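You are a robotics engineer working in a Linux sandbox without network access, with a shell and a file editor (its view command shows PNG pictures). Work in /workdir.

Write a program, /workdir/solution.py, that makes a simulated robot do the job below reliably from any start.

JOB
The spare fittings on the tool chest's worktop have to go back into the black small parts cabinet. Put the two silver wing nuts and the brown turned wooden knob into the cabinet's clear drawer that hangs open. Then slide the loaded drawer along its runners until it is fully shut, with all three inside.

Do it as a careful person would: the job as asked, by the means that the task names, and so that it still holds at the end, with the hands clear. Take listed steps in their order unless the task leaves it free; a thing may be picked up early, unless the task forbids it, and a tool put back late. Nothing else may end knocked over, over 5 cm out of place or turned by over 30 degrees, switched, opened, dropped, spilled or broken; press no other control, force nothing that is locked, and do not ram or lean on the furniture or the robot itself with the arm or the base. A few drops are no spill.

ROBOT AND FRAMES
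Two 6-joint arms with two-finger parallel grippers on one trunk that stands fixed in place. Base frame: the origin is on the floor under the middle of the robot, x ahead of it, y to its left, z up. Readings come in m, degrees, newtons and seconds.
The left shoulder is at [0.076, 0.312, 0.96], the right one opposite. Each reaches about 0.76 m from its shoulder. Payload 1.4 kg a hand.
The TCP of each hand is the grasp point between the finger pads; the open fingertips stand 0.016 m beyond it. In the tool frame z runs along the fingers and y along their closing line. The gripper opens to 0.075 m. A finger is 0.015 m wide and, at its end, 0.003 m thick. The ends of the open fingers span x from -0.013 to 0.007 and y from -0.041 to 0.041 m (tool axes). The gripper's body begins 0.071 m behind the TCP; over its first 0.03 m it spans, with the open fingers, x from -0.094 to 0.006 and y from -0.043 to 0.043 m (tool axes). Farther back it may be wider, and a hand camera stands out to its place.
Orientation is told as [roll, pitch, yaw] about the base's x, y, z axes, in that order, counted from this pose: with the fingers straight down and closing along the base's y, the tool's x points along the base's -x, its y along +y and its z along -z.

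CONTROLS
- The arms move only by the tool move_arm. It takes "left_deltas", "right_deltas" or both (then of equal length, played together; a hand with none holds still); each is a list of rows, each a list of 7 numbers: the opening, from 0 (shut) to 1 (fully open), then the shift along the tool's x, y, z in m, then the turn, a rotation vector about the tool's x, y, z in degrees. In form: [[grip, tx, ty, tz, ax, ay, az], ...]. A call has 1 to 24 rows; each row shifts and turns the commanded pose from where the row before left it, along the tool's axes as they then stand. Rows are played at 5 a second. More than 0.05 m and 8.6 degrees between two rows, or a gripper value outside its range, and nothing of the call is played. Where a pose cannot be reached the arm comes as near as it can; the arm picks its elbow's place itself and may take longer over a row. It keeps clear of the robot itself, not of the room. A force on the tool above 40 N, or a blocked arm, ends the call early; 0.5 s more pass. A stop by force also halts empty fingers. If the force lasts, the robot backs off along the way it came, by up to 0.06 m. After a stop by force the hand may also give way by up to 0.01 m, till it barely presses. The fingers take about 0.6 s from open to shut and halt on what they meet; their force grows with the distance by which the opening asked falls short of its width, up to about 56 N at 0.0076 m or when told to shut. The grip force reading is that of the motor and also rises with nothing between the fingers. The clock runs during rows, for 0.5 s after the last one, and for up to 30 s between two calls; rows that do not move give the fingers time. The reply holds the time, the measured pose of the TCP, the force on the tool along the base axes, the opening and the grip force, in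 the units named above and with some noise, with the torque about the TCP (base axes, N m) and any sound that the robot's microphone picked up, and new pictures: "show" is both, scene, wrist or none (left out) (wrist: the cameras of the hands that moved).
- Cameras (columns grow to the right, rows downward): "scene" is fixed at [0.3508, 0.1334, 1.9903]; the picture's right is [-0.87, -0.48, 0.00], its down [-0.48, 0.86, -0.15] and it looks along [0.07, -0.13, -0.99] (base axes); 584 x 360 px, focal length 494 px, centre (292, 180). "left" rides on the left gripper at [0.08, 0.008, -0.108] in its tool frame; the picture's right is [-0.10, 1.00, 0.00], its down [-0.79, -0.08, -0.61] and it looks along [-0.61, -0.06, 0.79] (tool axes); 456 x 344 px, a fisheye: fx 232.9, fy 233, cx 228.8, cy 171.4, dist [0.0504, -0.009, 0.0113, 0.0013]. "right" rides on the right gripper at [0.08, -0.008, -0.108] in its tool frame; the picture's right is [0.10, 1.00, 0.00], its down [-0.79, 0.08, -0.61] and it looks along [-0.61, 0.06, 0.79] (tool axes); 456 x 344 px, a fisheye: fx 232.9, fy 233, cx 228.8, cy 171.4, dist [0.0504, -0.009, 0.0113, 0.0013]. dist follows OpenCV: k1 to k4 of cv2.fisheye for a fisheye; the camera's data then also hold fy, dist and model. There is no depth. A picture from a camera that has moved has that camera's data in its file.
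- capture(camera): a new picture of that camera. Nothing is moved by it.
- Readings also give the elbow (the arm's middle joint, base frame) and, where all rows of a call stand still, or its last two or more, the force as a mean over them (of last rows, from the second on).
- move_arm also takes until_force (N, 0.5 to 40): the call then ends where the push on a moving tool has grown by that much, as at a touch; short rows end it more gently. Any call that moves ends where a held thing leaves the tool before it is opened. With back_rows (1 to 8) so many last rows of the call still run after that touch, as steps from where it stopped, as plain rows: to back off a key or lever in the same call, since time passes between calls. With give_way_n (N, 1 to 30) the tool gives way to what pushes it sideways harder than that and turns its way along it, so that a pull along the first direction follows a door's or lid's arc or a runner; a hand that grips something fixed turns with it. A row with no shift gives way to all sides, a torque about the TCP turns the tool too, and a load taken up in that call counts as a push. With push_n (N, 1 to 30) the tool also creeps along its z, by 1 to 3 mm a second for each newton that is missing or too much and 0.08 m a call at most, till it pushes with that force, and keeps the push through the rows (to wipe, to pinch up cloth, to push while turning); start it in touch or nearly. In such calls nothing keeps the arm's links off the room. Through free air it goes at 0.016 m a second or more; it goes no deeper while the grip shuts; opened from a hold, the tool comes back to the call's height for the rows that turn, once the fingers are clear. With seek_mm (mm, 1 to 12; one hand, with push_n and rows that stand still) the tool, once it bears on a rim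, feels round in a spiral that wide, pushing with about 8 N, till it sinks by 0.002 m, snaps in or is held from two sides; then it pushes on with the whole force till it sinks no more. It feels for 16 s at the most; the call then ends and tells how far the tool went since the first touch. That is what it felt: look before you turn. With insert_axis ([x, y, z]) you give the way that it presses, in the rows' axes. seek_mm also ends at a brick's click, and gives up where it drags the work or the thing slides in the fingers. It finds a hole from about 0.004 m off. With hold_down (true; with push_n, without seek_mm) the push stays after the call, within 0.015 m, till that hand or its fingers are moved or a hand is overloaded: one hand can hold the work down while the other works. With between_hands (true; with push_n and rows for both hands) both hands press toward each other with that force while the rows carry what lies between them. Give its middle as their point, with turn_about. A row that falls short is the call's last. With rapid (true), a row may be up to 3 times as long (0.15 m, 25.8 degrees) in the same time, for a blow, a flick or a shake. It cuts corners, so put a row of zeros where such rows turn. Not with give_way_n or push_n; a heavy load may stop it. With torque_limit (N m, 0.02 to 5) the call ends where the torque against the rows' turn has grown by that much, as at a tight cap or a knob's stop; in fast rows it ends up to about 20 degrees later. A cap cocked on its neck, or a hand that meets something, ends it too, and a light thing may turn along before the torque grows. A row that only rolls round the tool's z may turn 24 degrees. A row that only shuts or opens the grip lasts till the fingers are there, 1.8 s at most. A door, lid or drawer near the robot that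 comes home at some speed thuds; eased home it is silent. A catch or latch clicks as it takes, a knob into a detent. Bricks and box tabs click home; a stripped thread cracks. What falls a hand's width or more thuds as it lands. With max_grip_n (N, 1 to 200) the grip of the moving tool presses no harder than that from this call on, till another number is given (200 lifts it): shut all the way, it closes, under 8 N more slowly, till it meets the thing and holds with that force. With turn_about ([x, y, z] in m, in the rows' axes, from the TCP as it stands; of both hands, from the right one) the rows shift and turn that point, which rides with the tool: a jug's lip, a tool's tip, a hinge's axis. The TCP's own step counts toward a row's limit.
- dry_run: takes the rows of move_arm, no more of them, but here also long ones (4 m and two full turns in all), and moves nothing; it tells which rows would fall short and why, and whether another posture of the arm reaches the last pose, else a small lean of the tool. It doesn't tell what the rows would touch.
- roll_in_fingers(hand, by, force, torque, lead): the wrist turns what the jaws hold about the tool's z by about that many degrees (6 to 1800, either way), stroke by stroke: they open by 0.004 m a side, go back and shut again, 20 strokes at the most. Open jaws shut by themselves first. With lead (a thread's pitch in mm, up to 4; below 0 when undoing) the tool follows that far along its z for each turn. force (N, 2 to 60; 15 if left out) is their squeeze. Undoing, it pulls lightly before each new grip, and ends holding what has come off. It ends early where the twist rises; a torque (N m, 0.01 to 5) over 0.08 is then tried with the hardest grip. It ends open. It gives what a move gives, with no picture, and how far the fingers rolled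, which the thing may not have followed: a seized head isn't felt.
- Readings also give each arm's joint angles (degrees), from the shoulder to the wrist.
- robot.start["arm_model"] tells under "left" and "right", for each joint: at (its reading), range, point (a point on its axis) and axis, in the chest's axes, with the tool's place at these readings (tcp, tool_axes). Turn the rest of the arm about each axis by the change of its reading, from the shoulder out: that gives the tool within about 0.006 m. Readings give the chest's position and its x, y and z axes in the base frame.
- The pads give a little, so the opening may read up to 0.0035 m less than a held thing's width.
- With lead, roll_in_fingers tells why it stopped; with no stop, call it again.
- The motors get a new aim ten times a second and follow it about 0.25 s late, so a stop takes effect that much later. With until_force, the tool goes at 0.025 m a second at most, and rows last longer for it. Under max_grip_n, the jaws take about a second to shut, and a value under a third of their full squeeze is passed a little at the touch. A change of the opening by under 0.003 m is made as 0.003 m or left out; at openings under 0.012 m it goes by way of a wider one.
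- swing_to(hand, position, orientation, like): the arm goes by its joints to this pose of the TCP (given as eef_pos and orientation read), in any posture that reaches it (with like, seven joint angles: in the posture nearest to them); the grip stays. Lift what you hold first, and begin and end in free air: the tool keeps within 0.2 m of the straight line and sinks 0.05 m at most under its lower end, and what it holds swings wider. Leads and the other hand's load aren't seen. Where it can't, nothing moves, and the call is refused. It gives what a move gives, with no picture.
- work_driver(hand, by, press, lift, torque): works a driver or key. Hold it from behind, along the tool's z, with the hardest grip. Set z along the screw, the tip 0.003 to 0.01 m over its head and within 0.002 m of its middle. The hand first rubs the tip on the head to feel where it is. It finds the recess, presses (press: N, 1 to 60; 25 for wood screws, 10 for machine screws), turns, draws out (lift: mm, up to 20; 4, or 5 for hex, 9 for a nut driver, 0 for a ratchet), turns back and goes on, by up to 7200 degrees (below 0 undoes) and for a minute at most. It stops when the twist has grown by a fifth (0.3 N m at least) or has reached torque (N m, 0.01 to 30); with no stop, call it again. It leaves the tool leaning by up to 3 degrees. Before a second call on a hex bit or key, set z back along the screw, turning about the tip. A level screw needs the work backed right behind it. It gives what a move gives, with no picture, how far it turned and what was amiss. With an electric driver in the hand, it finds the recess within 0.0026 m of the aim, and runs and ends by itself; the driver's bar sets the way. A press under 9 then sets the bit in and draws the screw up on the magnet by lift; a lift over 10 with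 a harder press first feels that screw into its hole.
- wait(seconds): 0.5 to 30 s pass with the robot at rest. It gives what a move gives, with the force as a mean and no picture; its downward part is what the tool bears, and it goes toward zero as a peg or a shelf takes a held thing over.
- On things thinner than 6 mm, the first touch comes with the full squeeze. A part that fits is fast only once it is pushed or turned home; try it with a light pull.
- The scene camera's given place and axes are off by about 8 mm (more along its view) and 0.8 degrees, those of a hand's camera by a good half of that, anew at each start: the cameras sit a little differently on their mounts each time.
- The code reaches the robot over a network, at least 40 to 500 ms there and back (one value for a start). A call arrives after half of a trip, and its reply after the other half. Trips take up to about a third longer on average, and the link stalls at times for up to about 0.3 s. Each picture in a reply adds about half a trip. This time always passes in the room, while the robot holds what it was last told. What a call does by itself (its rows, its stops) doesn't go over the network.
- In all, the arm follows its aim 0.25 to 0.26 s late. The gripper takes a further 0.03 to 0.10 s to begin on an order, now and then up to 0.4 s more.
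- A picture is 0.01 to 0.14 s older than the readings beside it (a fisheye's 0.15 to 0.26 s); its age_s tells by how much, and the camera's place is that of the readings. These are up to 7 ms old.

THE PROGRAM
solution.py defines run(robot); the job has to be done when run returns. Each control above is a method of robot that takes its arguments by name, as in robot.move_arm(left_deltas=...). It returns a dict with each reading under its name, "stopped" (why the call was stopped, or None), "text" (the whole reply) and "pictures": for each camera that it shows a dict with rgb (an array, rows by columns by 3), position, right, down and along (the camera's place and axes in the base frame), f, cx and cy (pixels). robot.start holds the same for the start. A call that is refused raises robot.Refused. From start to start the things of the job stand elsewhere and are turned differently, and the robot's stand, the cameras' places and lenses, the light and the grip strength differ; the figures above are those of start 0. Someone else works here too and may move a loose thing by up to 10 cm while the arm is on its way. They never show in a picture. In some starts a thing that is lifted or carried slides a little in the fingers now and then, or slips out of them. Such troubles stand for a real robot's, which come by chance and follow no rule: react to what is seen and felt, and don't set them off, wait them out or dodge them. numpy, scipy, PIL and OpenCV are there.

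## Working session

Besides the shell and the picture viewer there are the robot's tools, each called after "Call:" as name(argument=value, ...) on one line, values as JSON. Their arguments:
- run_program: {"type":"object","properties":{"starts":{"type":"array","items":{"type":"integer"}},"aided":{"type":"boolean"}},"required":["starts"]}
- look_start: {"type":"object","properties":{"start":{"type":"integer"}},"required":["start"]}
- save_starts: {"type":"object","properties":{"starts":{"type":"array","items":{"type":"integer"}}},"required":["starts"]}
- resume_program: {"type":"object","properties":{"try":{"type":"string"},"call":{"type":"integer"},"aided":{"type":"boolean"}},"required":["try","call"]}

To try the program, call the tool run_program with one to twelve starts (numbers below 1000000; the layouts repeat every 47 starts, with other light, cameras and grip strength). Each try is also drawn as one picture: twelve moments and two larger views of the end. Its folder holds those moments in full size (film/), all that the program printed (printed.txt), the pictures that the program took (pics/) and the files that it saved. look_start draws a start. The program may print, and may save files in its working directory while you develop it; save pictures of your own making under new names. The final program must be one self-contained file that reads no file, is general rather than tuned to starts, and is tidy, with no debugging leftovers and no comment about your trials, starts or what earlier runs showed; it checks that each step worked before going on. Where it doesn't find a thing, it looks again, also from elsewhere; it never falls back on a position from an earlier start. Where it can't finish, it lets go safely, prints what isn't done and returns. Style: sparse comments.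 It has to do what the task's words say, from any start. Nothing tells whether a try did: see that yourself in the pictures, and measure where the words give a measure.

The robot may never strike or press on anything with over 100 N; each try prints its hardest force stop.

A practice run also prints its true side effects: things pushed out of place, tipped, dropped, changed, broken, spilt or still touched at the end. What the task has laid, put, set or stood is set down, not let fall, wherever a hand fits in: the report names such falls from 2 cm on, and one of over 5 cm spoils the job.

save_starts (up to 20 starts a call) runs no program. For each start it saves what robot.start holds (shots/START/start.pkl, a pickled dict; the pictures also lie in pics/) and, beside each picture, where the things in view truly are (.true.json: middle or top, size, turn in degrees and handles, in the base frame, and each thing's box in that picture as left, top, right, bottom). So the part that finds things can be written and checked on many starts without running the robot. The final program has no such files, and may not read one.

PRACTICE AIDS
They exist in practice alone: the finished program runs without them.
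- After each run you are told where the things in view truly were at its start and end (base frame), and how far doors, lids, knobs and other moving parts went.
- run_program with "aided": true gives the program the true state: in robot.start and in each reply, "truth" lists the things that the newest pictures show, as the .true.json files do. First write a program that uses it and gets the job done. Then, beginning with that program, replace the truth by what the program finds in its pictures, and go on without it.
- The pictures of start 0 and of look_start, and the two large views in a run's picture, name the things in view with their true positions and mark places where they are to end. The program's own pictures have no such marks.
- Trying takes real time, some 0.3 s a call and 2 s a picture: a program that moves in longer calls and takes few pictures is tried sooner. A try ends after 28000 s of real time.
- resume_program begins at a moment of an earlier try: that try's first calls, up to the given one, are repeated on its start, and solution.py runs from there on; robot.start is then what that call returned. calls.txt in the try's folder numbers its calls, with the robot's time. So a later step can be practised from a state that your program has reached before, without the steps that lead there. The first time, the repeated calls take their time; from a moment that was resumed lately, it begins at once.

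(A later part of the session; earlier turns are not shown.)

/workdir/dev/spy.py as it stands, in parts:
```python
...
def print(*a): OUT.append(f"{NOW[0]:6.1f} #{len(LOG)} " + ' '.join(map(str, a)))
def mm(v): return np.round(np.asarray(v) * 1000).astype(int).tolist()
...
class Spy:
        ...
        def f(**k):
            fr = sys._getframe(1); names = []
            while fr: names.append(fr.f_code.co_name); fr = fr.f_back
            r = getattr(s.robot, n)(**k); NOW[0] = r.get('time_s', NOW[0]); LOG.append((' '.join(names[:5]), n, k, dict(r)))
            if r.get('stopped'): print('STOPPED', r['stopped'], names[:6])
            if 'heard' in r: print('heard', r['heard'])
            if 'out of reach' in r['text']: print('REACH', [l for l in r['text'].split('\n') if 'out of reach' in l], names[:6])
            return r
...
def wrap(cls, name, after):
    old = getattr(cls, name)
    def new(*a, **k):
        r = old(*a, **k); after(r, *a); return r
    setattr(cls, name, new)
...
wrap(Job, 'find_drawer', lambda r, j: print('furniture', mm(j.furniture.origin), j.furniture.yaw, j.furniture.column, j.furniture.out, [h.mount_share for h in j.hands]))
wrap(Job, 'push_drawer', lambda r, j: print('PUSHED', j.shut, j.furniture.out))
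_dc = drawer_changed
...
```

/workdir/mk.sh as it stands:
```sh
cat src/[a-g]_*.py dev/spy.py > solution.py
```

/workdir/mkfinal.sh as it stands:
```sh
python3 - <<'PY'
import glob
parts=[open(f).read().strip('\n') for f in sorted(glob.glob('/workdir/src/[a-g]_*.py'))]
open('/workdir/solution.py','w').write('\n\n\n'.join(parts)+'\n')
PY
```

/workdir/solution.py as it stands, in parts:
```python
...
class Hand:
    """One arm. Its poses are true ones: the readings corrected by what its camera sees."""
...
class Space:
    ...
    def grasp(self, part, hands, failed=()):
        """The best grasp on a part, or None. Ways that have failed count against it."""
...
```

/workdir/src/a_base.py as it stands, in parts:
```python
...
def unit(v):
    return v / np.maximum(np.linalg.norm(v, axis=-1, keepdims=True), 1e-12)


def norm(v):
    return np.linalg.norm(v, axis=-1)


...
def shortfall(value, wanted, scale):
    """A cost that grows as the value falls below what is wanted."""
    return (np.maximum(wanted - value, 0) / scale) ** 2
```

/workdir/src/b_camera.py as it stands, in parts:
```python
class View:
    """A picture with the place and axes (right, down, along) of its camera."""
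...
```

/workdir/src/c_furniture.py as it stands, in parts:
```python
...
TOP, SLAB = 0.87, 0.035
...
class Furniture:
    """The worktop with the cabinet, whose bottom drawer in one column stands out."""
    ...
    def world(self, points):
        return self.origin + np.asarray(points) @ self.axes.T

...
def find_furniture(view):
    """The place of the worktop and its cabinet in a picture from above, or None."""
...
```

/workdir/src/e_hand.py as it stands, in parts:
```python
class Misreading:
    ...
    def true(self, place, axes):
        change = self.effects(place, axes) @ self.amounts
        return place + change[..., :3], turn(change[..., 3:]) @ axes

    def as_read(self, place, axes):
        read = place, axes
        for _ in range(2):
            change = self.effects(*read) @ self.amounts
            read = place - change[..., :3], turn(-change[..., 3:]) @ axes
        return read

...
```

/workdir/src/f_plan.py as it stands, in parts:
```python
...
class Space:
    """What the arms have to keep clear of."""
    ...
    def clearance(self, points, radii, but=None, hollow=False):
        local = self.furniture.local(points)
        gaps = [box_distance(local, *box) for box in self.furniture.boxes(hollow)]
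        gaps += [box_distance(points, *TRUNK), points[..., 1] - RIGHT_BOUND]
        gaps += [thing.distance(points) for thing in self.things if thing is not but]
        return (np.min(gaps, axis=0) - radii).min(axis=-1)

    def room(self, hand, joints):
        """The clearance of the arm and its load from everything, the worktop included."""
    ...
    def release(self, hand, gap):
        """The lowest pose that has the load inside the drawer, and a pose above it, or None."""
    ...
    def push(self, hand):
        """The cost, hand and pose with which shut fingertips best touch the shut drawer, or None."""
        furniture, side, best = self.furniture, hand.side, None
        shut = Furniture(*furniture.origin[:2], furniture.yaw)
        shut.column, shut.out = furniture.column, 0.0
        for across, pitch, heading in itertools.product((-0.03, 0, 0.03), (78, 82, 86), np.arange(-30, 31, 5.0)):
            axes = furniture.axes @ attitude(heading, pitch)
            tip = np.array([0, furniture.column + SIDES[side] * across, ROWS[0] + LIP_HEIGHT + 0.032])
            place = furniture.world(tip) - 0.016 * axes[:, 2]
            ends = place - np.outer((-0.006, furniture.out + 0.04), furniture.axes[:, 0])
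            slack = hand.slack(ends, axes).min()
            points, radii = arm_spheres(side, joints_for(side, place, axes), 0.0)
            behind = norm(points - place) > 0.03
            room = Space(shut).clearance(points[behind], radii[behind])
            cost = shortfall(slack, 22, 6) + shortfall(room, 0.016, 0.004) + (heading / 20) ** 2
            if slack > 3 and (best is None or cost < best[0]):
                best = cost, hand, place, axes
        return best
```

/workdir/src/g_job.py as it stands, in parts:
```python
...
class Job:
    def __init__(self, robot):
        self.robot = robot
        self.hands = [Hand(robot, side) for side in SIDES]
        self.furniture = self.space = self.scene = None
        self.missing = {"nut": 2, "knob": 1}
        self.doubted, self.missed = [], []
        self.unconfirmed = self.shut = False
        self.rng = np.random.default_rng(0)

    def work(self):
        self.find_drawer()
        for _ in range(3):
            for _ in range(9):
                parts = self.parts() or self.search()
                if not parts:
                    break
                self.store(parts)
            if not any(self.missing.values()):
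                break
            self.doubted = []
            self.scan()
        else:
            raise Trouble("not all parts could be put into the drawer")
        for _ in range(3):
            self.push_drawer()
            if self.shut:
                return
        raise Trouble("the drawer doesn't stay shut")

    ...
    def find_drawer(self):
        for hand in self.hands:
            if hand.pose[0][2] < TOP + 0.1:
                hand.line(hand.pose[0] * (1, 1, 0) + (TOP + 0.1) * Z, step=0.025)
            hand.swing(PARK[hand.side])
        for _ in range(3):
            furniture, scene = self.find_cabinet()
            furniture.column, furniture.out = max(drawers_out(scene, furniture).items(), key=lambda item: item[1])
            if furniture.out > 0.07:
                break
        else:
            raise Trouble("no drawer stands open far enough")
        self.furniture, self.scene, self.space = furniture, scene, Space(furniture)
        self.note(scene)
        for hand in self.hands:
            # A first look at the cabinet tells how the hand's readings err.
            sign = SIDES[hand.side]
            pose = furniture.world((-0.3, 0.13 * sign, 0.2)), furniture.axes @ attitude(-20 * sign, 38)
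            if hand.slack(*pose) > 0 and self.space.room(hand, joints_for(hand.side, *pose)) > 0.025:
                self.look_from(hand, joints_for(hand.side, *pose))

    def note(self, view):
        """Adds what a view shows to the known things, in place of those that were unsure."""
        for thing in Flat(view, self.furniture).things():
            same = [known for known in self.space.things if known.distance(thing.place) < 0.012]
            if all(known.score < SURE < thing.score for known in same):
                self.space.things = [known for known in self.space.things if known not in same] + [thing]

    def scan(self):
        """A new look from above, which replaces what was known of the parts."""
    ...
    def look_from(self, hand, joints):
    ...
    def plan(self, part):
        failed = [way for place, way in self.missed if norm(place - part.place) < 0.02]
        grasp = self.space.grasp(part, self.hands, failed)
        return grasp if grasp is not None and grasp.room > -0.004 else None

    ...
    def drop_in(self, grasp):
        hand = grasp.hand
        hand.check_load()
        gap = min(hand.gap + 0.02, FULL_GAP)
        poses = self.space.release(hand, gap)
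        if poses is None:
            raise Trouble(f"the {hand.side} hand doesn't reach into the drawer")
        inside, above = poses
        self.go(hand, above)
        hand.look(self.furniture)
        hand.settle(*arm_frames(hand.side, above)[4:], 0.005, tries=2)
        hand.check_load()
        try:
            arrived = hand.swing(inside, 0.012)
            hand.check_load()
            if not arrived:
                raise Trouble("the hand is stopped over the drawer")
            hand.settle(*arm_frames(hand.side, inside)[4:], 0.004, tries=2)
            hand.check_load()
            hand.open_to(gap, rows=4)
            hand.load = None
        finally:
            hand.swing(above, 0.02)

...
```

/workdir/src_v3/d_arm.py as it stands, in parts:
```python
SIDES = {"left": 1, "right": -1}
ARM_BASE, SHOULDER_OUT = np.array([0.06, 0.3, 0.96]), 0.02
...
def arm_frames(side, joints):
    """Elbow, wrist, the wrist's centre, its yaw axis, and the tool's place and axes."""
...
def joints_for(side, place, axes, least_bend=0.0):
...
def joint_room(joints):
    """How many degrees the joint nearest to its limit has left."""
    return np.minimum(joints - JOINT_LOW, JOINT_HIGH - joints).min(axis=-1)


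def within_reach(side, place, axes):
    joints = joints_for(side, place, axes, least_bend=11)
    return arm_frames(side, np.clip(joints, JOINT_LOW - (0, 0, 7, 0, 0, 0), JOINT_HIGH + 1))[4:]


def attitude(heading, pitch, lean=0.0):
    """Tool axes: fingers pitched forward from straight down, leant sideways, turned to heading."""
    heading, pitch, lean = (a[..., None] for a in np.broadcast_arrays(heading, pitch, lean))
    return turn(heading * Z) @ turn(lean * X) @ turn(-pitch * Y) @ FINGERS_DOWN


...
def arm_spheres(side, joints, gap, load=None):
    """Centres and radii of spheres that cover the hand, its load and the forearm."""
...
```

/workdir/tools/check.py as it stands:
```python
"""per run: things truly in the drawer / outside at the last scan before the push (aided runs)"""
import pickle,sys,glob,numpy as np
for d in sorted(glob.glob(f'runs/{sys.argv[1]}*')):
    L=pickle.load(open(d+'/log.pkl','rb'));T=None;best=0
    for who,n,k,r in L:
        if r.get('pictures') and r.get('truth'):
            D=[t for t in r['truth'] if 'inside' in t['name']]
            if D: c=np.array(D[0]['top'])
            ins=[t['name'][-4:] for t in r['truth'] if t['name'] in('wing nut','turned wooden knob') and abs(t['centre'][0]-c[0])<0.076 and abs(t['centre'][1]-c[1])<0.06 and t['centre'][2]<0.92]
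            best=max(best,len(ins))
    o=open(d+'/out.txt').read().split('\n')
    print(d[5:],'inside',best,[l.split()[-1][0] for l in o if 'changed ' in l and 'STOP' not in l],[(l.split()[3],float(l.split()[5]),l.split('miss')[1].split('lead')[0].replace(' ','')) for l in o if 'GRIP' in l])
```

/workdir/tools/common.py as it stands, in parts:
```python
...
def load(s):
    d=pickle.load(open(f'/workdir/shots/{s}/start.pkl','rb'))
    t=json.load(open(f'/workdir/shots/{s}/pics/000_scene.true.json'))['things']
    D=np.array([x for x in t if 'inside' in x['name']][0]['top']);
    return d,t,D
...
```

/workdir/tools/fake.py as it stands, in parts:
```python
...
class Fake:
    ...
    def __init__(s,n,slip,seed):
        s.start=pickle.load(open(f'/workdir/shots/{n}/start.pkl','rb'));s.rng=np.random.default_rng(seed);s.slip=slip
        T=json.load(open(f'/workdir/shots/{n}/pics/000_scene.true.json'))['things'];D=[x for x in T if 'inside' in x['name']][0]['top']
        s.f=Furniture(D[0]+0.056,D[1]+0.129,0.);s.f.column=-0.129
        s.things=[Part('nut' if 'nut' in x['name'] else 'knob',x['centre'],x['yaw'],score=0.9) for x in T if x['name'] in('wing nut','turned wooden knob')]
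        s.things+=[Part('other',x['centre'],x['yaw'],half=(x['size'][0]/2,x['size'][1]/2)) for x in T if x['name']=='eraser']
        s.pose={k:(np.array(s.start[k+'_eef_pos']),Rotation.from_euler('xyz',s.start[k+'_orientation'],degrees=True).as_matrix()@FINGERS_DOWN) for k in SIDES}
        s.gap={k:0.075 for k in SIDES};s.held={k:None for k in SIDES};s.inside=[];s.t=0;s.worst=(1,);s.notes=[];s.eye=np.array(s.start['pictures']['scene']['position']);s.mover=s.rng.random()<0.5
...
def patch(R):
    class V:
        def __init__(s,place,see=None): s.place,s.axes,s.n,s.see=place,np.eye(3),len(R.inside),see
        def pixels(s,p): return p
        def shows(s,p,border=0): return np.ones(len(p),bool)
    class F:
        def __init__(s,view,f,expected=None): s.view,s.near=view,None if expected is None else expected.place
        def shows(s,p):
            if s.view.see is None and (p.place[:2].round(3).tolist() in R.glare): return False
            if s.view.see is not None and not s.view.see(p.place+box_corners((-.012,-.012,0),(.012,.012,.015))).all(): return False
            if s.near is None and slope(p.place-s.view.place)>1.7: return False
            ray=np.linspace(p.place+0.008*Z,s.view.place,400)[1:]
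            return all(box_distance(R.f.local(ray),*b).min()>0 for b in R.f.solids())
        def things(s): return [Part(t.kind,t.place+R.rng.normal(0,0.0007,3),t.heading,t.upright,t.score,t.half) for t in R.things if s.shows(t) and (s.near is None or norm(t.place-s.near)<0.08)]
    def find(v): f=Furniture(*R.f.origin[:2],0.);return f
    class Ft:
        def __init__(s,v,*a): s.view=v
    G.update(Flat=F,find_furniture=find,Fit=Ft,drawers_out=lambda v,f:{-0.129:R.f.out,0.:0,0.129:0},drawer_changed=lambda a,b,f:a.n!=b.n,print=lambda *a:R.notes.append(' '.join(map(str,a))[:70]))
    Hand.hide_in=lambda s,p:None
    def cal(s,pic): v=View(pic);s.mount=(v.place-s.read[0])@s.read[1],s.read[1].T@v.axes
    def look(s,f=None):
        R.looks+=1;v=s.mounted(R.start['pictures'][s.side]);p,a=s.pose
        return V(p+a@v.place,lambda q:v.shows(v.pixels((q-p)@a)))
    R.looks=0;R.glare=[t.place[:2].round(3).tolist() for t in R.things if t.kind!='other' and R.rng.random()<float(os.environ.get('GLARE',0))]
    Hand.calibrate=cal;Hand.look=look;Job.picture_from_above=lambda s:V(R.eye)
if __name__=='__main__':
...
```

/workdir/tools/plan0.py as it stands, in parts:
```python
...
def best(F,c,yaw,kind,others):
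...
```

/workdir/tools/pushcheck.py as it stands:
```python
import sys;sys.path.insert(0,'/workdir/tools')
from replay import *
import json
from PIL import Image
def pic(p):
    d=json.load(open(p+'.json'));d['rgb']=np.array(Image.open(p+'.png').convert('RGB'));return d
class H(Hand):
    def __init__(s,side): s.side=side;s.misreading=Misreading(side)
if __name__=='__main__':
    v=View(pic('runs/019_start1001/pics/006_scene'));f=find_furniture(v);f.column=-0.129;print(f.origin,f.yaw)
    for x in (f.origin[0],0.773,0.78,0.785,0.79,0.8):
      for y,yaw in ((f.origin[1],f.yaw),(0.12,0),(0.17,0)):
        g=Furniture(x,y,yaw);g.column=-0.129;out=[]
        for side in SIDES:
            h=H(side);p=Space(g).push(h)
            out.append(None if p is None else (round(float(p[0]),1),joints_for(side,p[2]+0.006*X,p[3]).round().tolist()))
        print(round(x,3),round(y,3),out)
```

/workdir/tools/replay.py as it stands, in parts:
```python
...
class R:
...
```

```bash
cd /workdir; cp -r src src_v4; python3 - <<'EOF'
def sub(path, a, b):
    s = open(path).read(); assert s.count(a) == 1, (path, a, s.count(a)); open(path, 'w').write(s.replace(a, b))
J='src/g_job.py'
sub(J, '''        self.note(scene)
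        for hand in self.hands:
            # A first look at the cabinet tells how the hand's readings err.
            sign = SIDES[hand.side]
            pose = furniture.world((-0.3, 0.13 * sign, 0.2)), furniture.axes @ attitude(-20 * sign, 38)
            if hand.slack(*pose) > 0 and self.space.room(hand, joints_for(hand.side, *pose)) > 0.025:
                self.look_from(hand, joints_for(hand.side, *pose))
''', '''        self.note(scene)

    def align(self):
        """Each hand looks at the cabinet. What both find amiss is put down to the camera above."""
        for hand in self.hands:
            base = ARM_BASE * (1, SIDES[hand.side], 0)
            way = self.furniture.origin * (1, 1, 0) - base
            place = base + min(0.44, norm(way) - 0.28) * unit(way) + (TOP + 0.2) * Z
            axes = attitude(np.degrees(np.arctan2(way[1], way[0])), 38)
            self.look_from(hand, joints_for(hand.side, place, axes))
        errors = [hand.misreading.amounts for hand in self.hands]
        shift = np.mean(errors, axis=0)[:2]
        for values in (*errors, self.furniture.origin, self.scene.place, *(thing.place for thing in self.space.things)):
            values[:2] -= shift
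''')
sub(J, '''        self.find_drawer()
        for _ in range(3):
''', '''        self.find_drawer()
        self.align()
        for _ in range(3):
''')
P='src/f_plan.py'
sub(P, '''            ends = place - np.outer((-0.006, furniture.out + 0.04), furniture.axes[:, 0])
            slack = hand.slack(ends, axes).min()
''', '''            ends = place - np.outer((-0.006, furniture.out + 0.04), furniture.axes[:, 0])
            far, near = hand.slack(ends, axes)
            aim = hand.misreading.as_read(ends[0], axes)
            short = norm(within_reach(side, *aim)[0] - aim[0])
''')
sub(P, '''            cost = shortfall(slack, 22, 6) + shortfall(room, 0.016, 0.004) + (heading / 20) ** 2
            if slack > 3 and (best is None or cost < best[0]):
''', '''            cost = (shortfall(min(far, near), 22, 6) + (short / 0.002) ** 2 + shortfall(room, 0.016, 0.004)
                    + (heading / 20) ** 2)
            if near > 3 and short < 0.025 and room > 0.008 and (best is None or cost < best[0]):
''')
sub('dev/spy.py', "wrap(Job, 'push_drawer',", "wrap(Job, 'align', lambda r, j: print('aligned', mm(j.furniture.origin), [mm(h.misreading.amounts[:2]) for h in j.hands]))\nwrap(Job, 'push_drawer',")
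s=open('tools/fake.py').read()
s=s.replace("        s.pose={k:", "        off=np.array([float(v) for v in os.environ.get('OFF','0,0').split(',')]+[0]);s.f.origin+=off\n        for t in s.things: t.place+=off\n        s.pose={k:",1)
s=s.replace("Job.picture_from_above=lambda s:V(R.eye)","Job.picture_from_above=lambda s:V(R.eye.copy())")
open('tools/fake.py','w').write(s)
EOF
cat > /tmp/a.py <<'EOF'
import sys;sys.path.insert(0,'/workdir/tools')
from pushcheck import *
for x in (0.723,0.773,0.78,0.79,0.8):
  for y in (0.11,0.12,0.13,0.17):
    g=Furniture(x,y,0);g.column=-0.129;out=[]
    for side in SIDES:
        h=H(side);p=Space(g).push(h)
        if p is None: out.append(None);continue
        sh=Furniture(x,y,0);sh.column=-0.129;sh.out=0
        pts,rad=arm_spheres(side,joints_for(side,p[2],p[3]),0.);b=norm(pts-p[2])>0.03
        out.append((round(float(p[0]),1),joints_for(side,p[2]+0.006*X,p[3]).round().tolist(),round(float(Space(sh).clearance(pts[b],rad[b])),3)))
    print(round(x,3),round(y,3),out)
EOF
OMP_NUM_THREADS=1 python3 /tmp/a.py
```

```text
0.723 0.11 [(0.0, [-31.0, 30.0, 41.0, -6.0, 30.0, -2.0], 0.024), (0.0, [27.0, 35.0, 42.0, 7.0, -26.0, 6.0], 0.019)]
0.723 0.12 [(0.0, [-30.0, 32.0, 44.0, -8.0, 30.0, -2.0], 0.024), (0.0, [28.0, 34.0, 45.0, -1.0, -28.0, 4.0], 0.022)]
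0.723 0.13 [(0.0, [-29.0, 33.0, 47.0, -9.0, 29.0, -2.0], 0.024), (0.0, [29.0, 33.0, 47.0, -9.0, -29.0, 2.0], 0.024)]
0.723 0.17 [(0.0, [-25.0, 38.0, 56.0, -14.0, 25.0, -2.0], 0.024), (0.1, [31.0, 29.0, 39.0, -5.0, -26.0, 2.0], 0.023)]
0.773 0.11 [(13.7, [-22.0, 19.0, 19.0, 4.0, 2.0, -0.0], 0.02), (2.6, [21.0, 25.0, 32.0, -2.0, -6.0, 0.0], 0.021)]
0.773 0.12 [(8.9, [-22.0, 21.0, 23.0, 2.0, 2.0, -0.0], 0.02), (4.2, [20.0, 24.0, 29.0, -1.0, 0.0, -0.0], 0.02)]
0.773 0.13 [(5.9, [-21.0, 23.0, 27.0, 0.0, 1.0, -0.0], 0.02), (6.4, [21.0, 22.0, 26.0, 0.0, -1.0, 0.0], 0.02)]
0.773 0.17 [(0.8, [-20.0, 27.0, 36.0, -4.0, 10.0, -1.0], 0.022), (49.9, [23.0, 9.0, 0.0, 13.0, 2.0, -0.0], 0.018)]
0.78 0.11 [(37.2, [-22.0, 12.0, 4.0, 11.0, 2.0, -0.0], 0.02), (6.2, [20.0, 22.0, 26.0, 1.0, -5.0, 0.0], 0.021)]
0.78 0.12 [(19.3, [-21.0, 17.0, 14.0, 6.0, 1.0, -0.0], 0.02), (9.1, [20.0, 21.0, 23.0, 2.0, 0.0, -0.0], 0.02)]
0.78 0.13 [(12.5, [-20.0, 19.0, 20.0, 4.0, 0.0, -0.0], 0.02), (13.6, [21.0, 19.0, 19.0, 4.0, -1.0, 0.0], 0.02)]
0.78 0.17 [(2.3, [-18.0, 26.0, 32.0, -3.0, 3.0, -0.0], 0.021), (72.5, [23.0, 9.0, 0.0, 13.0, 2.0, -0.0], 0.021)]
0.79 0.11 [(76.5, [-22.0, 9.0, 0.0, 13.0, 2.0, -0.0], 0.023), (19.0, [18.0, 17.0, 15.0, 6.0, 2.0, -0.0], 0.02)]
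0.79 0.12 [(59.6, [-21.0, 9.0, 0.0, 13.0, 1.0, -0.0], 0.02), (31.7, [19.0, 13.0, 7.0, 10.0, 1.0, -0.0], 0.02)]
0.79 0.13 [(49.6, [-20.0, 9.0, 0.0, 13.0, 0.0, -0.0], 0.02), (51.1, [20.0, 9.0, 0.0, 13.0, -0.0, 0.0], 0.02)]
0.79 0.17 [(8.2, [-18.0, 21.0, 23.0, 2.0, 3.0, -0.0], 0.021), (140.2, [22.0, 9.0, 0.0, 13.0, 3.0, -0.0], 0.029)]
0.8 0.11 [(148.6, [-22.0, 9.0, 0.0, 13.0, 2.0, -0.0], 0.031), (59.8, [18.0, 9.0, 0.0, 13.0, 2.0, -0.0], 0.02)]
0.8 0.12 [(115.7, [-21.0, 9.0, 0.0, 13.0, 1.0, -0.0], 0.028), (74.2, [19.0, 9.0, 0.0, 13.0, 1.0, -0.0], 0.022)]
0.8 0.13 [(90.0, [-20.0, 9.0, 0.0, 13.0, -0.0, 0.0], 0.025), (94.6, [20.0, 9.0, 0.0, 13.0, 0.0, -0.0], 0.025)]
0.8 0.17 [(28.6, [-18.0, 14.0, 8.0, 9.0, 3.0, -0.0], 0.021), None]
```

```bash
cd /workdir; export OMP_NUM_THREADS=1; (OFF=0.008,0.008 python3 tools/fake.py 0 47 0 > /tmp/f1.txt 2>&1; touch /tmp/d1) & rm -f /tmp/d1; OFF=0.008,-0.008 python3 tools/fake.py 47 94 0 > /tmp/f2.txt 2>&1; wait; cut -c1-400 /tmp/f1.txt /tmp/f2.txt
```

```text
(no output)
```

```bash
cd /workdir; cat > tools/ferr.py <<'EOF'
import sys;sys.path.insert(0,'/workdir/tools')
from replay import *
import json,os
from multiprocessing import Pool
def one(n):
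    st=pickle.load(open(f'shots/{n}/start.pkl','rb'));T=json.load(open(f'shots/{n}/pics/000_scene.true.json'))['things']
    D=[x for x in T if 'drawer' in x['name'] and 'cabinet' in x['name'] and 'inside' not in x['name']][0]['centre']
    f=find_furniture(View(st['pictures']['scene']))
    if f is None: return n,None
    return n,round(D[0]+0.057,3),round(D[1]+0.129,3),round(1000*(f.origin[0]-D[0]-0.057)),round(1000*(f.origin[1]-D[1]-0.129)),round(float(f.yaw),1)
if __name__=='__main__':
    N=[int(a) for a in sys.argv[1:]] or sorted(int(d) for d in os.listdir('shots') if d.isdigit())
    Rr=Pool(2).map(one,N);print([r for r in Rr if r[1] is None]);Rr=[r for r in Rr if r[1]]
    E=np.array([r[3:] for r in Rr]);print(E.mean(0),E.std(0))
    print(sorted(Rr,key=lambda r:-np.hypot(r[3],r[4]))[:14])
EOF
OMP_NUM_THREADS=1 python3 tools/ferr.py; sh mk.sh
```

```text
[]
[-1.82   0.59   0.244] [6.7563 6.4406 0.5677]
[(35, 0.773, 0.12, -22, 5, 1.4), (51, 0.773, 0.17, -22, 4, 0.4), (2, 0.773, 0.12, -19, 5, 1.3), (214, 0.773, 0.12, 17, -8, -1.3), (106, 0.773, 0.12, -15, 8, -0.6), (219, 0.723, 0.17, 2, 16, -0.0), (48, 0.773, 0.12, -15, -4, 0.5), (105, 0.773, 0.12, -9, 12, 0.0), (200, 0.773, 0.12, -5, 14, 1.7), (55, 0.773, 0.12, -3, -14, 0.1), (18, 0.723, 0.12, -9, 11, -0.1), (205, 0.723, 0.17, -9, 11, 0.7), (46, 0.773, 0.12, -14, 2, 0.5), (25, 0.773, 0.12, 13, -3, -0.4)]
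```

Call:
run_program(starts=[1001,214,35,1012], aided=true)

```text
start 1001: the program ran to its end; ended at 193 s after 88 calls; force stops 0; side effects: none; picture: runs/020_start1001/film.png
truly, at the start (base frame, m): wing nut middle [0.408, 0.267, 0.88], turned -20.0 degrees; bottom right small parts cabinet drawer inside top [0.717, -0.009, 0.882], turned -90.0 degrees; wing nut middle [0.521, 0.25, 0.88], turned -107.0 degrees; turned wooden knob middle [0.585, 0.11, 0.889], turned -93.0 degrees; bottom right small parts cabinet drawer middle [0.716, -0.009, 0.93], slid to 0.1248 (shut 0.0, open 0.125); ruler middle [0.28, 0.52, 0.851], turned 0.0 degrees; sanding block middle [0.22, 0.59, 0.865], turned -10.0 degrees; wood shaving middle [0.335, 0.7, 0.852], turned 18.0 degrees; wax tin lid middle [0.42, 0.63, 0.881], turned -90.0 degrees; wax tin middle [0.42, 0.63, 0.866], turned -90.0 degrees; wood shaving middle [0.159, 0.667, 0.853], turned 39.0 degrees; walnut panel middle [0.2, 0.81, 0.861], turned -93.0 degrees; pencil middle [0.295, 0.85, 0.854], turned -86.0 degrees; eraser middle [0.45, 0.345, 0.876], turned -90.0 degrees; oil bottle middle [0.51, 0.77, 0.929], turned -90.0 degrees; oil bottle cap middle [0.51, 0.77, 1.003], turned -90.0 degrees
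truly, at the end (base frame, m): wing nut middle [0.899, -0.04, 0.891], turned -44.0 degrees; bottom right small parts cabinet drawer inside top [0.842, -0.009, 0.882], turned -90.0 degrees; wing nut middle [0.844, -0.017, 0.891], turned 16.0 degrees; turned wooden knob middle [0.868, -0.044, 0.901], turned -94.0 degrees; bottom right small parts cabinet drawer middle [0.84, -0.009, 0.93], slid to -0.0 (shut 0.0, open 0.125); ruler middle [0.28, 0.52, 0.851], turned 0.0 degrees; eraser middle [0.45, 0.345, 0.876], turned -90.0 degrees; wax tin lid middle [0.42, 0.63, 0.881], turned -90.0 degrees; wax tin middle [0.42, 0.63, 0.866], turned -90.0 degrees; walnut panel middle [0.2, 0.81, 0.861], turned -93.0 degrees; oil bottle cap middle [0.51, 0.77, 1.003], turned -90.0 degrees; oil bottle middle [0.51, 0.77, 0.929], turned -90.0 degrees; pencil middle [0.295, 0.85, 0.854], turned -86.0 degrees
truly, parts that move: bottom right small parts cabinet drawer slides from 0 (shut) to 125 (open) mm: 124.8 at the start, -0 to 124.8 on the way, -0 at the end; top tool chest drawer slides from 0 (shut) to 445 (open) mm: 0 at the start, 0 to 0 on the way, 0 at the end; top left small parts cabinet drawer slides from 0 (shut) to 125 (open) mm: 0 at the start, 0 to 0 on the way, 0 at the end; top middle small parts cabinet drawer slides from 0 (shut) to 125 (open) mm: 0 at the start, 0 to 0 on the way, 0 at the end; bottom left small parts cabinet drawer slides from 0 (shut) to 125 (open) mm: 0 at the start, 0 to 0 on the way, 0 at the end; bottom middle small parts cabinet drawer slides from 0 (shut) to 125 (open) mm: 0 at the start, 0 to 0 on the way, 0 at the end; top right small parts cabinet drawer slides from 0 (shut) to 125 (open) mm: 0 at the start, 0 to 0 on the way, 0 at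 the end; second tool chest drawer slides from 0 (shut) to 445 (open) mm: 0 at the start, 0 to 0 on the way, 0 at the end
 192.1 #88 Done: the wing nuts and the knob are in the drawer, and it is shut.

start 214: the program ran to its end; ended at 172 s after 91 calls; force stops 0; side effects: none; picture: runs/020_start214/film.png
truly, at the start (base frame, m): wing nut middle [0.445, 0.133, 0.88], turned 43.0 degrees; bottom right small parts cabinet drawer inside top [0.717, -0.009, 0.882], turned -90.0 degrees; wing nut middle [0.492, -0.071, 0.88], turned -7.0 degrees; turned wooden knob middle [0.641, 0.134, 0.889], turned -118.0 degrees; bottom right small parts cabinet drawer middle [0.716, -0.009, 0.93], slid to 0.1248 (shut 0.0, open 0.125); eraser middle [0.486, 0.3, 0.876], turned -90.0 degrees; ruler middle [0.28, 0.52, 0.851], turned 0.0 degrees; sanding block middle [0.22, 0.59, 0.865], turned -10.0 degrees; wax tin lid middle [0.42, 0.63, 0.881], turned -90.0 degrees; wax tin middle [0.42, 0.63, 0.866], turned -90.0 degrees; top tool chest drawer middle [0.576, 0.12, 0.744], slid to 0.0 (shut 0.0, open 0.445); second tool chest drawer middle [0.576, 0.12, 0.609], slid to 0.0 (shut 0.0, open 0.445)
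truly, at the end (base frame, m): wing nut middle [0.829, -0.023, 0.888], turned -62.0 degrees; bottom right small parts cabinet drawer inside top [0.841, -0.009, 0.882], turned -90.0 degrees; wing nut middle [0.825, 0.038, 0.887], turned -1.0 degrees; turned wooden knob middle [0.892, -0.022, 0.901], turned -106.0 degrees; bottom right small parts cabinet drawer middle [0.84, -0.009, 0.93], slid to 0.0003 (shut 0.0, open 0.125); ruler middle [0.28, 0.52, 0.851], turned 0.0 degrees; sanding block middle [0.22, 0.59, 0.865], turned -10.0 degrees; wax tin lid middle [0.42, 0.63, 0.881], turned -90.0 degrees; wax tin middle [0.42, 0.63, 0.866], turned -90.0 degrees; eraser middle [0.486, 0.3, 0.876], turned -90.0 degrees; walnut panel middle [0.2, 0.81, 0.861], turned -93.0 degrees
truly, parts that move: bottom right small parts cabinet drawer slides from 0 (shut) to 125 (open) mm: 124.8 at the start, -0 to 124.8 on the way, 0.3 at the end; top tool chest drawer slides from 0 (shut) to 445 (open) mm: 0 at the start, 0 to 0 on the way, 0 at the end; second tool chest drawer slides from 0 (shut) to 445 (open) mm: 0 at the start, 0 to 0 on the way, 0 at the end; top left small parts cabinet drawer slides from 0 (shut) to 125 (open) mm: 0 at the start, 0 to 0 on the way, 0 at the end; top middle small parts cabinet drawer slides from 0 (shut) to 125 (open) mm: 0 at the start, 0 to 0 on the way, 0 at the end; bottom left small parts cabinet drawer slides from 0 (shut) to 125 (open) mm: 0 at the start, 0 to 0 on the way, 0 at the end; bottom middle small parts cabinet drawer slides from 0 (shut) to 125 (open) mm: 0 at the start, 0 to 0 on the way, 0 at the end; top right small parts cabinet drawer slides from 0 (shut) to 125 (open) mm: 0 at the start, 0 to 0 on the way, 0 at the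 end
 171.5 #91 Done: the wing nuts and the knob are in the drawer, and it is shut.

start 35: the program ran to its end; ended at 209 s after 95 calls; force stops 0; side effects: none; picture: runs/020_start35/film.png
truly, at the start (base frame, m): wing nut middle [0.524, 0.228, 0.88], turned -31.0 degrees; bottom right small parts cabinet drawer inside top [0.717, -0.009, 0.882], turned -90.0 degrees; wing nut middle [0.428, 0.181, 0.88], turned 140.0 degrees; turned wooden knob middle [0.61, 0.019, 0.889], turned 84.0 degrees; bottom right small parts cabinet drawer middle [0.716, -0.009, 0.93], slid to 0.1248 (shut 0.0, open 0.125); eraser middle [0.45, 0.377, 0.876], turned -90.0 degrees; ruler middle [0.28, 0.52, 0.851], turned 0.0 degrees; sanding block middle [0.22, 0.59, 0.865], turned -10.0 degrees; wax tin lid middle [0.42, 0.63, 0.881], turned -90.0 degrees; wax tin middle [0.42, 0.63, 0.866], turned -90.0 degrees; top tool chest drawer middle [0.576, 0.12, 0.744], slid to 0.0 (shut 0.0, open 0.445); second tool chest drawer middle [0.576, 0.12, 0.609], slid to 0.0 (shut 0.0, open 0.445)
truly, at the end (base frame, m): wing nut middle [0.877, -0.04, 0.888], turned 175.0 degrees; bottom right small parts cabinet drawer inside top [0.842, -0.009, 0.882], turned -90.0 degrees; wing nut middle [0.887, -0.022, 0.887], turned -166.0 degrees; turned wooden knob middle [0.839, -0.004, 0.901], turned 75.0 degrees; bottom right small parts cabinet drawer middle [0.84, -0.009, 0.93], slid to -0.0 (shut 0.0, open 0.125); ruler middle [0.28, 0.52, 0.851], turned 0.0 degrees; sanding block middle [0.22, 0.59, 0.865], turned -10.0 degrees; eraser middle [0.45, 0.377, 0.876], turned -90.0 degrees; wax tin lid middle [0.42, 0.63, 0.881], turned -90.0 degrees; wax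 tin middle [0.42, 0.63, 0.866], turned -90.0 degrees; walnut panel middle [0.2, 0.81, 0.861], turned -93.0 degrees; leather strop middle [0.05, 0.745, 0.86], turned -90.0 degrees; oil bottle cap middle [0.51, 0.77, 1.003], turned -90.0 degrees; oil bottle middle [0.51, 0.77, 0.929], turned -90.0 degrees
truly, parts that move: bottom right small parts cabinet drawer slides from 0 (shut) to 125 (open) mm: 124.8 at the start, -0 to 124.8 on the way, -0 at the end; top tool chest drawer slides from 0 (shut) to 445 (open) mm: 0 at the start, 0 to 0 on the way, 0 at the end; second tool chest drawer slides from 0 (shut) to 445 (open) mm: 0 at the start, 0 to 0 on the way, 0 at the end; top left small parts cabinet drawer slides from 0 (shut) to 125 (open) mm: 0 at the start, 0 to 0 on the way, 0 at the end; top middle small parts cabinet drawer slides from 0 (shut) to 125 (open) mm: 0 at the start, 0 to 0 on the way, 0 at the end; bottom left small parts cabinet drawer slides from 0 (shut) to 125 (open) mm: 0 at the start, 0 to 0 on the way, 0 at the end; bottom middle small parts cabinet drawer slides from 0 (shut) to 125 (open) mm: 0 at the start, 0 to 0 on the way, 0 at the end; top right small parts cabinet drawer slides from 0 (shut) to 125 (open) mm: 0 at the start, 0 to 0 on the way, 0 at the end
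 208.2 #95 Done: the wing nuts and the knob are in the drawer, and it is shut.

start 1012: the program ran to its end; ended at 166 s after 90 calls; force stops 0; side effects: none; picture: runs/020_start1012/film.png
truly, at the start (base frame, m): wing nut middle [0.606, 0.158, 0.88], turned 113.0 degrees; bottom right small parts cabinet drawer inside top [0.717, -0.009, 0.882], turned -90.0 degrees; turned wooden knob middle [0.416, -0.032, 0.889], turned -177.0 degrees; bottom right small parts cabinet drawer middle [0.716, -0.009, 0.93], slid to 0.1248 (shut 0.0, open 0.125); eraser middle [0.407, 0.3, 0.876], turned -90.0 degrees; ruler middle [0.28, 0.52, 0.851], turned 0.0 degrees; sanding block middle [0.22, 0.59, 0.865], turned -10.0 degrees; wax tin lid middle [0.42, 0.63, 0.881], turned -90.0 degrees; wax tin middle [0.42, 0.63, 0.866], turned -90.0 degrees; top tool chest drawer middle [0.576, 0.12, 0.744], slid to 0.0 (shut 0.0, open 0.445); second tool chest drawer middle [0.576, 0.12, 0.609], slid to 0.0 (shut 0.0, open 0.445)
truly, at the end (base frame, m): wing nut middle [0.843, 0.002, 0.887], turned 168.0 degrees; wing nut middle [0.843, -0.043, 0.887], turned 127.0 degrees; turned wooden knob middle [0.89, 0.01, 0.897], turned 74.0 degrees; bottom right small parts cabinet drawer middle [0.84, -0.009, 0.93], slid to -0.0 (shut 0.0, open 0.125); ruler middle [0.28, 0.52, 0.851], turned 0.0 degrees; sanding block middle [0.22, 0.59, 0.865], turned -10.0 degrees; eraser middle [0.407, 0.3, 0.876], turned -90.0 degrees; wax tin lid middle [0.42, 0.63, 0.881], turned -90.0 degrees; wax tin middle [0.42, 0.63, 0.866], turned -90.0 degrees; walnut panel middle [0.2, 0.81, 0.861], turned -93.0 degrees; oil bottle cap middle [0.51, 0.77, 1.003],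 turned -90.0 degrees; oil bottle middle [0.51, 0.77, 0.929], turned -90.0 degrees
truly, parts that move: bottom right small parts cabinet drawer slides from 0 (shut) to 125 (open) mm: 124.8 at the start, -0 to 124.8 on the way, -0 at the end; top tool chest drawer slides from 0 (shut) to 445 (open) mm: 0 at the start, 0 to 0 on the way, 0 at the end; second tool chest drawer slides from 0 (shut) to 445 (open) mm: 0 at the start, 0 to 0 on the way, 0 at the end; top left small parts cabinet drawer slides from 0 (shut) to 125 (open) mm: 0 at the start, 0 to 0 on the way, 0 at the end; top middle small parts cabinet drawer slides from 0 (shut) to 125 (open) mm: 0 at the start, 0 to 0 on the way, 0 at the end; bottom left small parts cabinet drawer slides from 0 (shut) to 125 (open) mm: 0 at the start, 0 to 0 on the way, 0 at the end; bottom middle small parts cabinet drawer slides from 0 (shut) to 125 (open) mm: 0 at the start, 0 to 0 on the way, 0 at the end; top right small parts cabinet drawer slides from 0 (shut) to 125 (open) mm: 0 at the start, 0 to 0 on the way, 0 at the end
 166.0 #90 Done: the wing nuts and the knob are in the drawer, and it is shut.
```

```bash
cd /workdir; for d in runs/020_*; do echo $d; grep "furniture\|aligned\|PUSHED\|click\|STOPPED" $d/out.txt | cut -c1-110; grep "look" $d/out.txt | head -2 | cut -c1-120; grep "look" $d/out.txt | tail -1 | cut -c1-120; done; python3 tools/check.py 020; OMP_NUM_THREADS=1 python3 - <<'EOF'
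import pickle,glob
for p in sorted(glob.glob('runs/020_*/log.pkl')):
    L=pickle.load(open(p,'rb'))
    P=[(k,r) for who,n,k,r in L if n=='move_arm' and 'until_force' in k]
    k,r=P[-1];side='left' if 'left_deltas' in k else 'right'
    print(p.split('/')[1],side,len(P),r[side+'_eef_pos'],'bend',r[side+'_joint angles'][3],'F',r[side+'_force'])
EOF
grep "sees" runs/020_start1012/out.txt | head -4 | cut -c1-170
```

```text
runs/020_start1001
   9.8 #5 furniture [791, 126, 870] 0.8471655865430874 -0.129 0.125 [np.float64(0.9838709677419355), np.float6
  26.7 #10 aligned [781, 123, 870] [[-4, -4], [4, 4]]
 183.4 #84 heard click
 192.1 #88 PUSHED True 0.0010000000000000009
  18.2 #7   look left 218 0.95 u1.4 [500, 195, 1075] err [15, -4, 5] [-1.  -2.4  0.3]
  26.7 #10   look right 206 0.83 u1.8 [456, -78, 1071] err [20, 4, 1] [-1.7 -1.8  0.5]
 179.5 #81   look right 190 0.86 u0.7 [748, -40, 992] err [5, 2, 2] [-1.4 -0.9 -1. ]
runs/020_start1012
   9.3 #5 furniture [772, 118, 870] 0.14876602430383024 -0.129 0.125 [np.float64(1.0), np.float64(1.0)]
  25.2 #10 aligned [764, 121, 870] [[-2, -3], [2, 3]]
 157.8 #86 heard click
 166.0 #90 PUSHED True 0.0010000000000000009
  17.0 #7   look left 192 0.94 u1.8 [483, 191, 1065] err [-1, -2, -5] [ 2.4  1.8 -2. ]
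  25.2 #10   look right 141 0.75 u2.8 [438, -87, 1062] err [2, -8, -8] [-1.4  3.1 -5.1]
 152.6 #81   look right 130 0.81 u1.3 [727, -37, 988] err [1, 8, -18] [ 3.5  4.6 -2.4]
runs/020_start214
   9.3 #5 furniture [789, 110, 870] -0.9792733677020764 -0.129 0.125 [np.float64(1.0), np.float64(1.0)]
  25.5 #10 aligned [776, 115, 870] [[11, -1], [-11, 1]]
 161.2 #86 heard click
 171.5 #91 PUSHED True 0.0010000000000000009
  17.3 #7   look left 181 0.88 u2.5 [501, 190, 1065] err [18, -1, -5] [ 0.9  2.2 -1. ]
  25.5 #10   look right 181 0.82 u2.8 [452, -88, 1075] err [13, -1, 5] [ 2.1 -1.9 -5.9]
 155.0 #80   look left 108 0.93 u1.2 [738, 16, 987] err [13, -4, -13] [ 1.9  2.3 -0.8]
runs/020_start35
  10.3 #5 furniture [751, 125, 870] 1.4652423822129936 -0.129 0.125 [np.float64(0.8225806451612904), np.float6
  28.8 #10 aligned [776, 126, 870] [[-9, 0], [9, 0]]
 199.2 #91 heard click
 208.2 #95 PUSHED True 0.0030000000000000027
  19.6 #7   look left 223 0.93 u3.9 [449, 186, 1079] err [-25, -8, 10] [-0.  -4.2  1.6]
  28.8 #10   look right 233 0.90 u1.8 [422, -68, 1075] err [-11, 3, 4] [ 0.1 -2.2  0.3]
 190.9 #85   look right 173 0.82 u1.9 [743, -32, 989] err [1, 11, 7] [ 1.2 -1.5 -0.2]
020_start1001 inside 3 ['T', 'T', 'T'] [('knob', 0.0154, '[-1,0,-1]'), ('nut', 0.0115, '[0,0,-1]'), ('nut', 0.0115, '[-1,0,-2]')]
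020_start1012 inside 3 ['T', 'T', 'T'] [('knob', 0.0147, '[1,0,-1]'), ('nut', 0.0115, '[0,1,0]'), ('nut', 0.0114, '[1,0,-1]')]
020_start214 inside 3 ['T', 'T', 'T'] [('knob', 0.015, '[0,0,1]'), ('nut', 0.0116, '[0,0,0]'), ('nut', 0.0116, '[1,0,0]')]
020_start35 inside 3 ['T', 'T', 'T'] [('nut', 0.0116, '[0,1,0]'), ('nut', 0.0114, '[0,0,0]'), ('knob', 0.0152, '[-1,0,-2]')]
020_start1001 right 4 [0.7534, -0.0407, 0.9909] bend 48.7 F [-10.5, -4.1, 0.8]
020_start1012 right 6 [0.7448, -0.0443, 1.0082] bend 55.8 F [-9.8, -3.1, 0.7]
020_start214 left 7 [0.7445, 0.0209, 1.0026] bend 50.0 F [-18.5, 7.5, 1.6]
020_start35 right 7 [0.7599, -0.0416, 0.9834] bend 40.8 F [-16.7, -5.9, -0.3]
   9.3 #5   sees knob [417, -32] 0 s0.96; other [409, 301] 90 s1.00; nut [471, 207] 0 s0.81; nut [608, 159] 114 s0.76
  17.0 #7   sees knob [420, -35] 0 s0.98; nut [607, 155] 114 s0.86
  25.2 #10   sees nut [471, 202] 12 s0.83; nut [604, 155] 72 s0.76
  28.7 #12   sees knob [408, -33] 0 s0.98
```

```bash
cd /workdir; cat > /tmp/a.py <<'EOF'
import sys;sys.path.insert(0,'/workdir/tools')
from pushcheck import *
for x0,y0 in ((0.773,0.12),(0.773,0.17),(0.723,0.12),(0.723,0.17)):
  for dx,dy in ((0,0),(0.012,0.01),(0.025,0.02),(-0.02,-0.02)):
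    g=Furniture(x0+dx,y0+dy,0);g.column=-0.129;out=[]
    for side in SIDES:
      for load,gap in (((-0.002,0,0.028,0.022),0.035),((-0.002,0,0.006,0.022),0.032),((-0.002,0,0.01,0.022),0.06),((0.011,0,0.012,0.022),0.022)):
        h=H(side);h.load=load;p=Space(g).release(h,gap)
        if p is None: out.append(None);continue
        pl,ax=arm_frames(side,p[0])[4:];out.append((int(1000*(pl+ax@load[:3])[2]-870),int(min(joint_room(p[0]),joint_room(p[1])))))
    print(x0,y0,dx,dy,out)
EOF
OMP_NUM_THREADS=1 python3 /tmp/a.py
```

```text
0.773 0.12 0 0 [(142, 6), (149, 6), (148, 10), (134, 6), (140, 6), (144, 6), (147, 6), (129, 6)]
0.773 0.12 0.012 0.01 [(143, 6), (149, 6), (152, 6), (134, 6), (143, 6), (149, 6), (153, 9), (135, 6)]
0.773 0.12 0.025 0.02 [(149, 7), (154, 7), (153, 9), (140, 9), (150, 6), (154, 6), (153, 6), (140, 6)]
0.773 0.12 -0.02 -0.02 [(141, 7), (148, 7), (147, 7), (129, 7), (129, 7), (138, 10), (141, 9), (124, 9)]
0.773 0.17 0 0 [(134, 6), (143, 6), (142, 6), (129, 6), (149, 7), (154, 6), (153, 8), (140, 9)]
0.773 0.17 0.012 0.01 [(137, 7), (144, 10), (147, 6), (129, 8), (150, 6), (154, 6), (153, 6), (141, 8)]
0.773 0.17 0.025 0.02 [(137, 7), (144, 7), (147, 7), (129, 7), None, None, None, None]
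0.773 0.17 -0.02 -0.02 [(129, 7), (138, 8), (141, 6), (124, 6), (137, 7), (144, 9), (147, 6), (129, 9)]
0.723 0.12 0 0 [(127, 7), (137, 6), (141, 11), (123, 6), (121, 7), (132, 9), (136, 6), (118, 7)]
0.723 0.12 0.012 0.01 [(128, 7), (138, 6), (141, 6), (123, 8), (128, 6), (138, 6), (141, 6), (123, 7)]
0.723 0.12 0.025 0.02 [(129, 7), (138, 8), (141, 7), (124, 7), (134, 7), (143, 7), (146, 6), (129, 7)]
0.723 0.12 -0.02 -0.02 [(121, 7), (132, 7), (136, 8), (118, 7), (114, 10), (127, 11), (130, 6), (113, 11)]
0.723 0.17 0 0 [(120, 7), (127, 9), (130, 8), (113, 9), (129, 6), (138, 6), (141, 6), (124, 6)]
0.723 0.17 0.012 0.01 [(120, 6), (132, 9), (135, 7), (113, 6), (137, 9), (144, 10), (147, 10), (129, 10)]
0.723 0.17 0.025 0.02 [(121, 7), (132, 7), (135, 7), (118, 7), (143, 9), (149, 7), (148, 7), (135, 7)]
0.723 0.17 -0.02 -0.02 [(114, 7), (127, 9), (130, 9), (113, 9), (121, 6), (132, 6), (136, 7), (118, 6)]
```

```bash
cd /workdir; python3 - <<'EOF'
def sub(path, a, b):
    s = open(path).read(); assert s.count(a) == 1, (path, a, s.count(a)); open(path, 'w').write(s.replace(a, b))
J='src/g_job.py'
sub(J, '''        self.hands = [Hand(robot, side) for side in SIDES]
''', '''        self.hands = self.carriers = [Hand(robot, side) for side in SIDES]
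''')
sub(J, '''            self.doubted = []
            self.scan()
''', '''            self.doubted, self.carriers = [], self.hands
            self.scan()
''')
sub(J, "self.space.grasp(part, self.hands, failed)", "self.space.grasp(part, self.carriers, failed)")
sub(J, '''        if poses is None:
            raise''', '''        if poses is None:
            self.carriers = [other for other in self.carriers if other is not hand]
            raise''')
EOF
export OMP_NUM_THREADS=1; (OFF=0.025,0.02 python3 tools/fake.py 0 47 0 > /tmp/f1.txt 2>&1) & python3 tools/fake.py 94 141 0 > /tmp/f2.txt 2>&1; wait; echo shifted; cut -c1-400 /tmp/f1.txt; echo plain; cut -c1-400 /tmp/f2.txt; sh mkfinal.sh; awk 'length>120' solution.py
```

```text
shifted
plain
```

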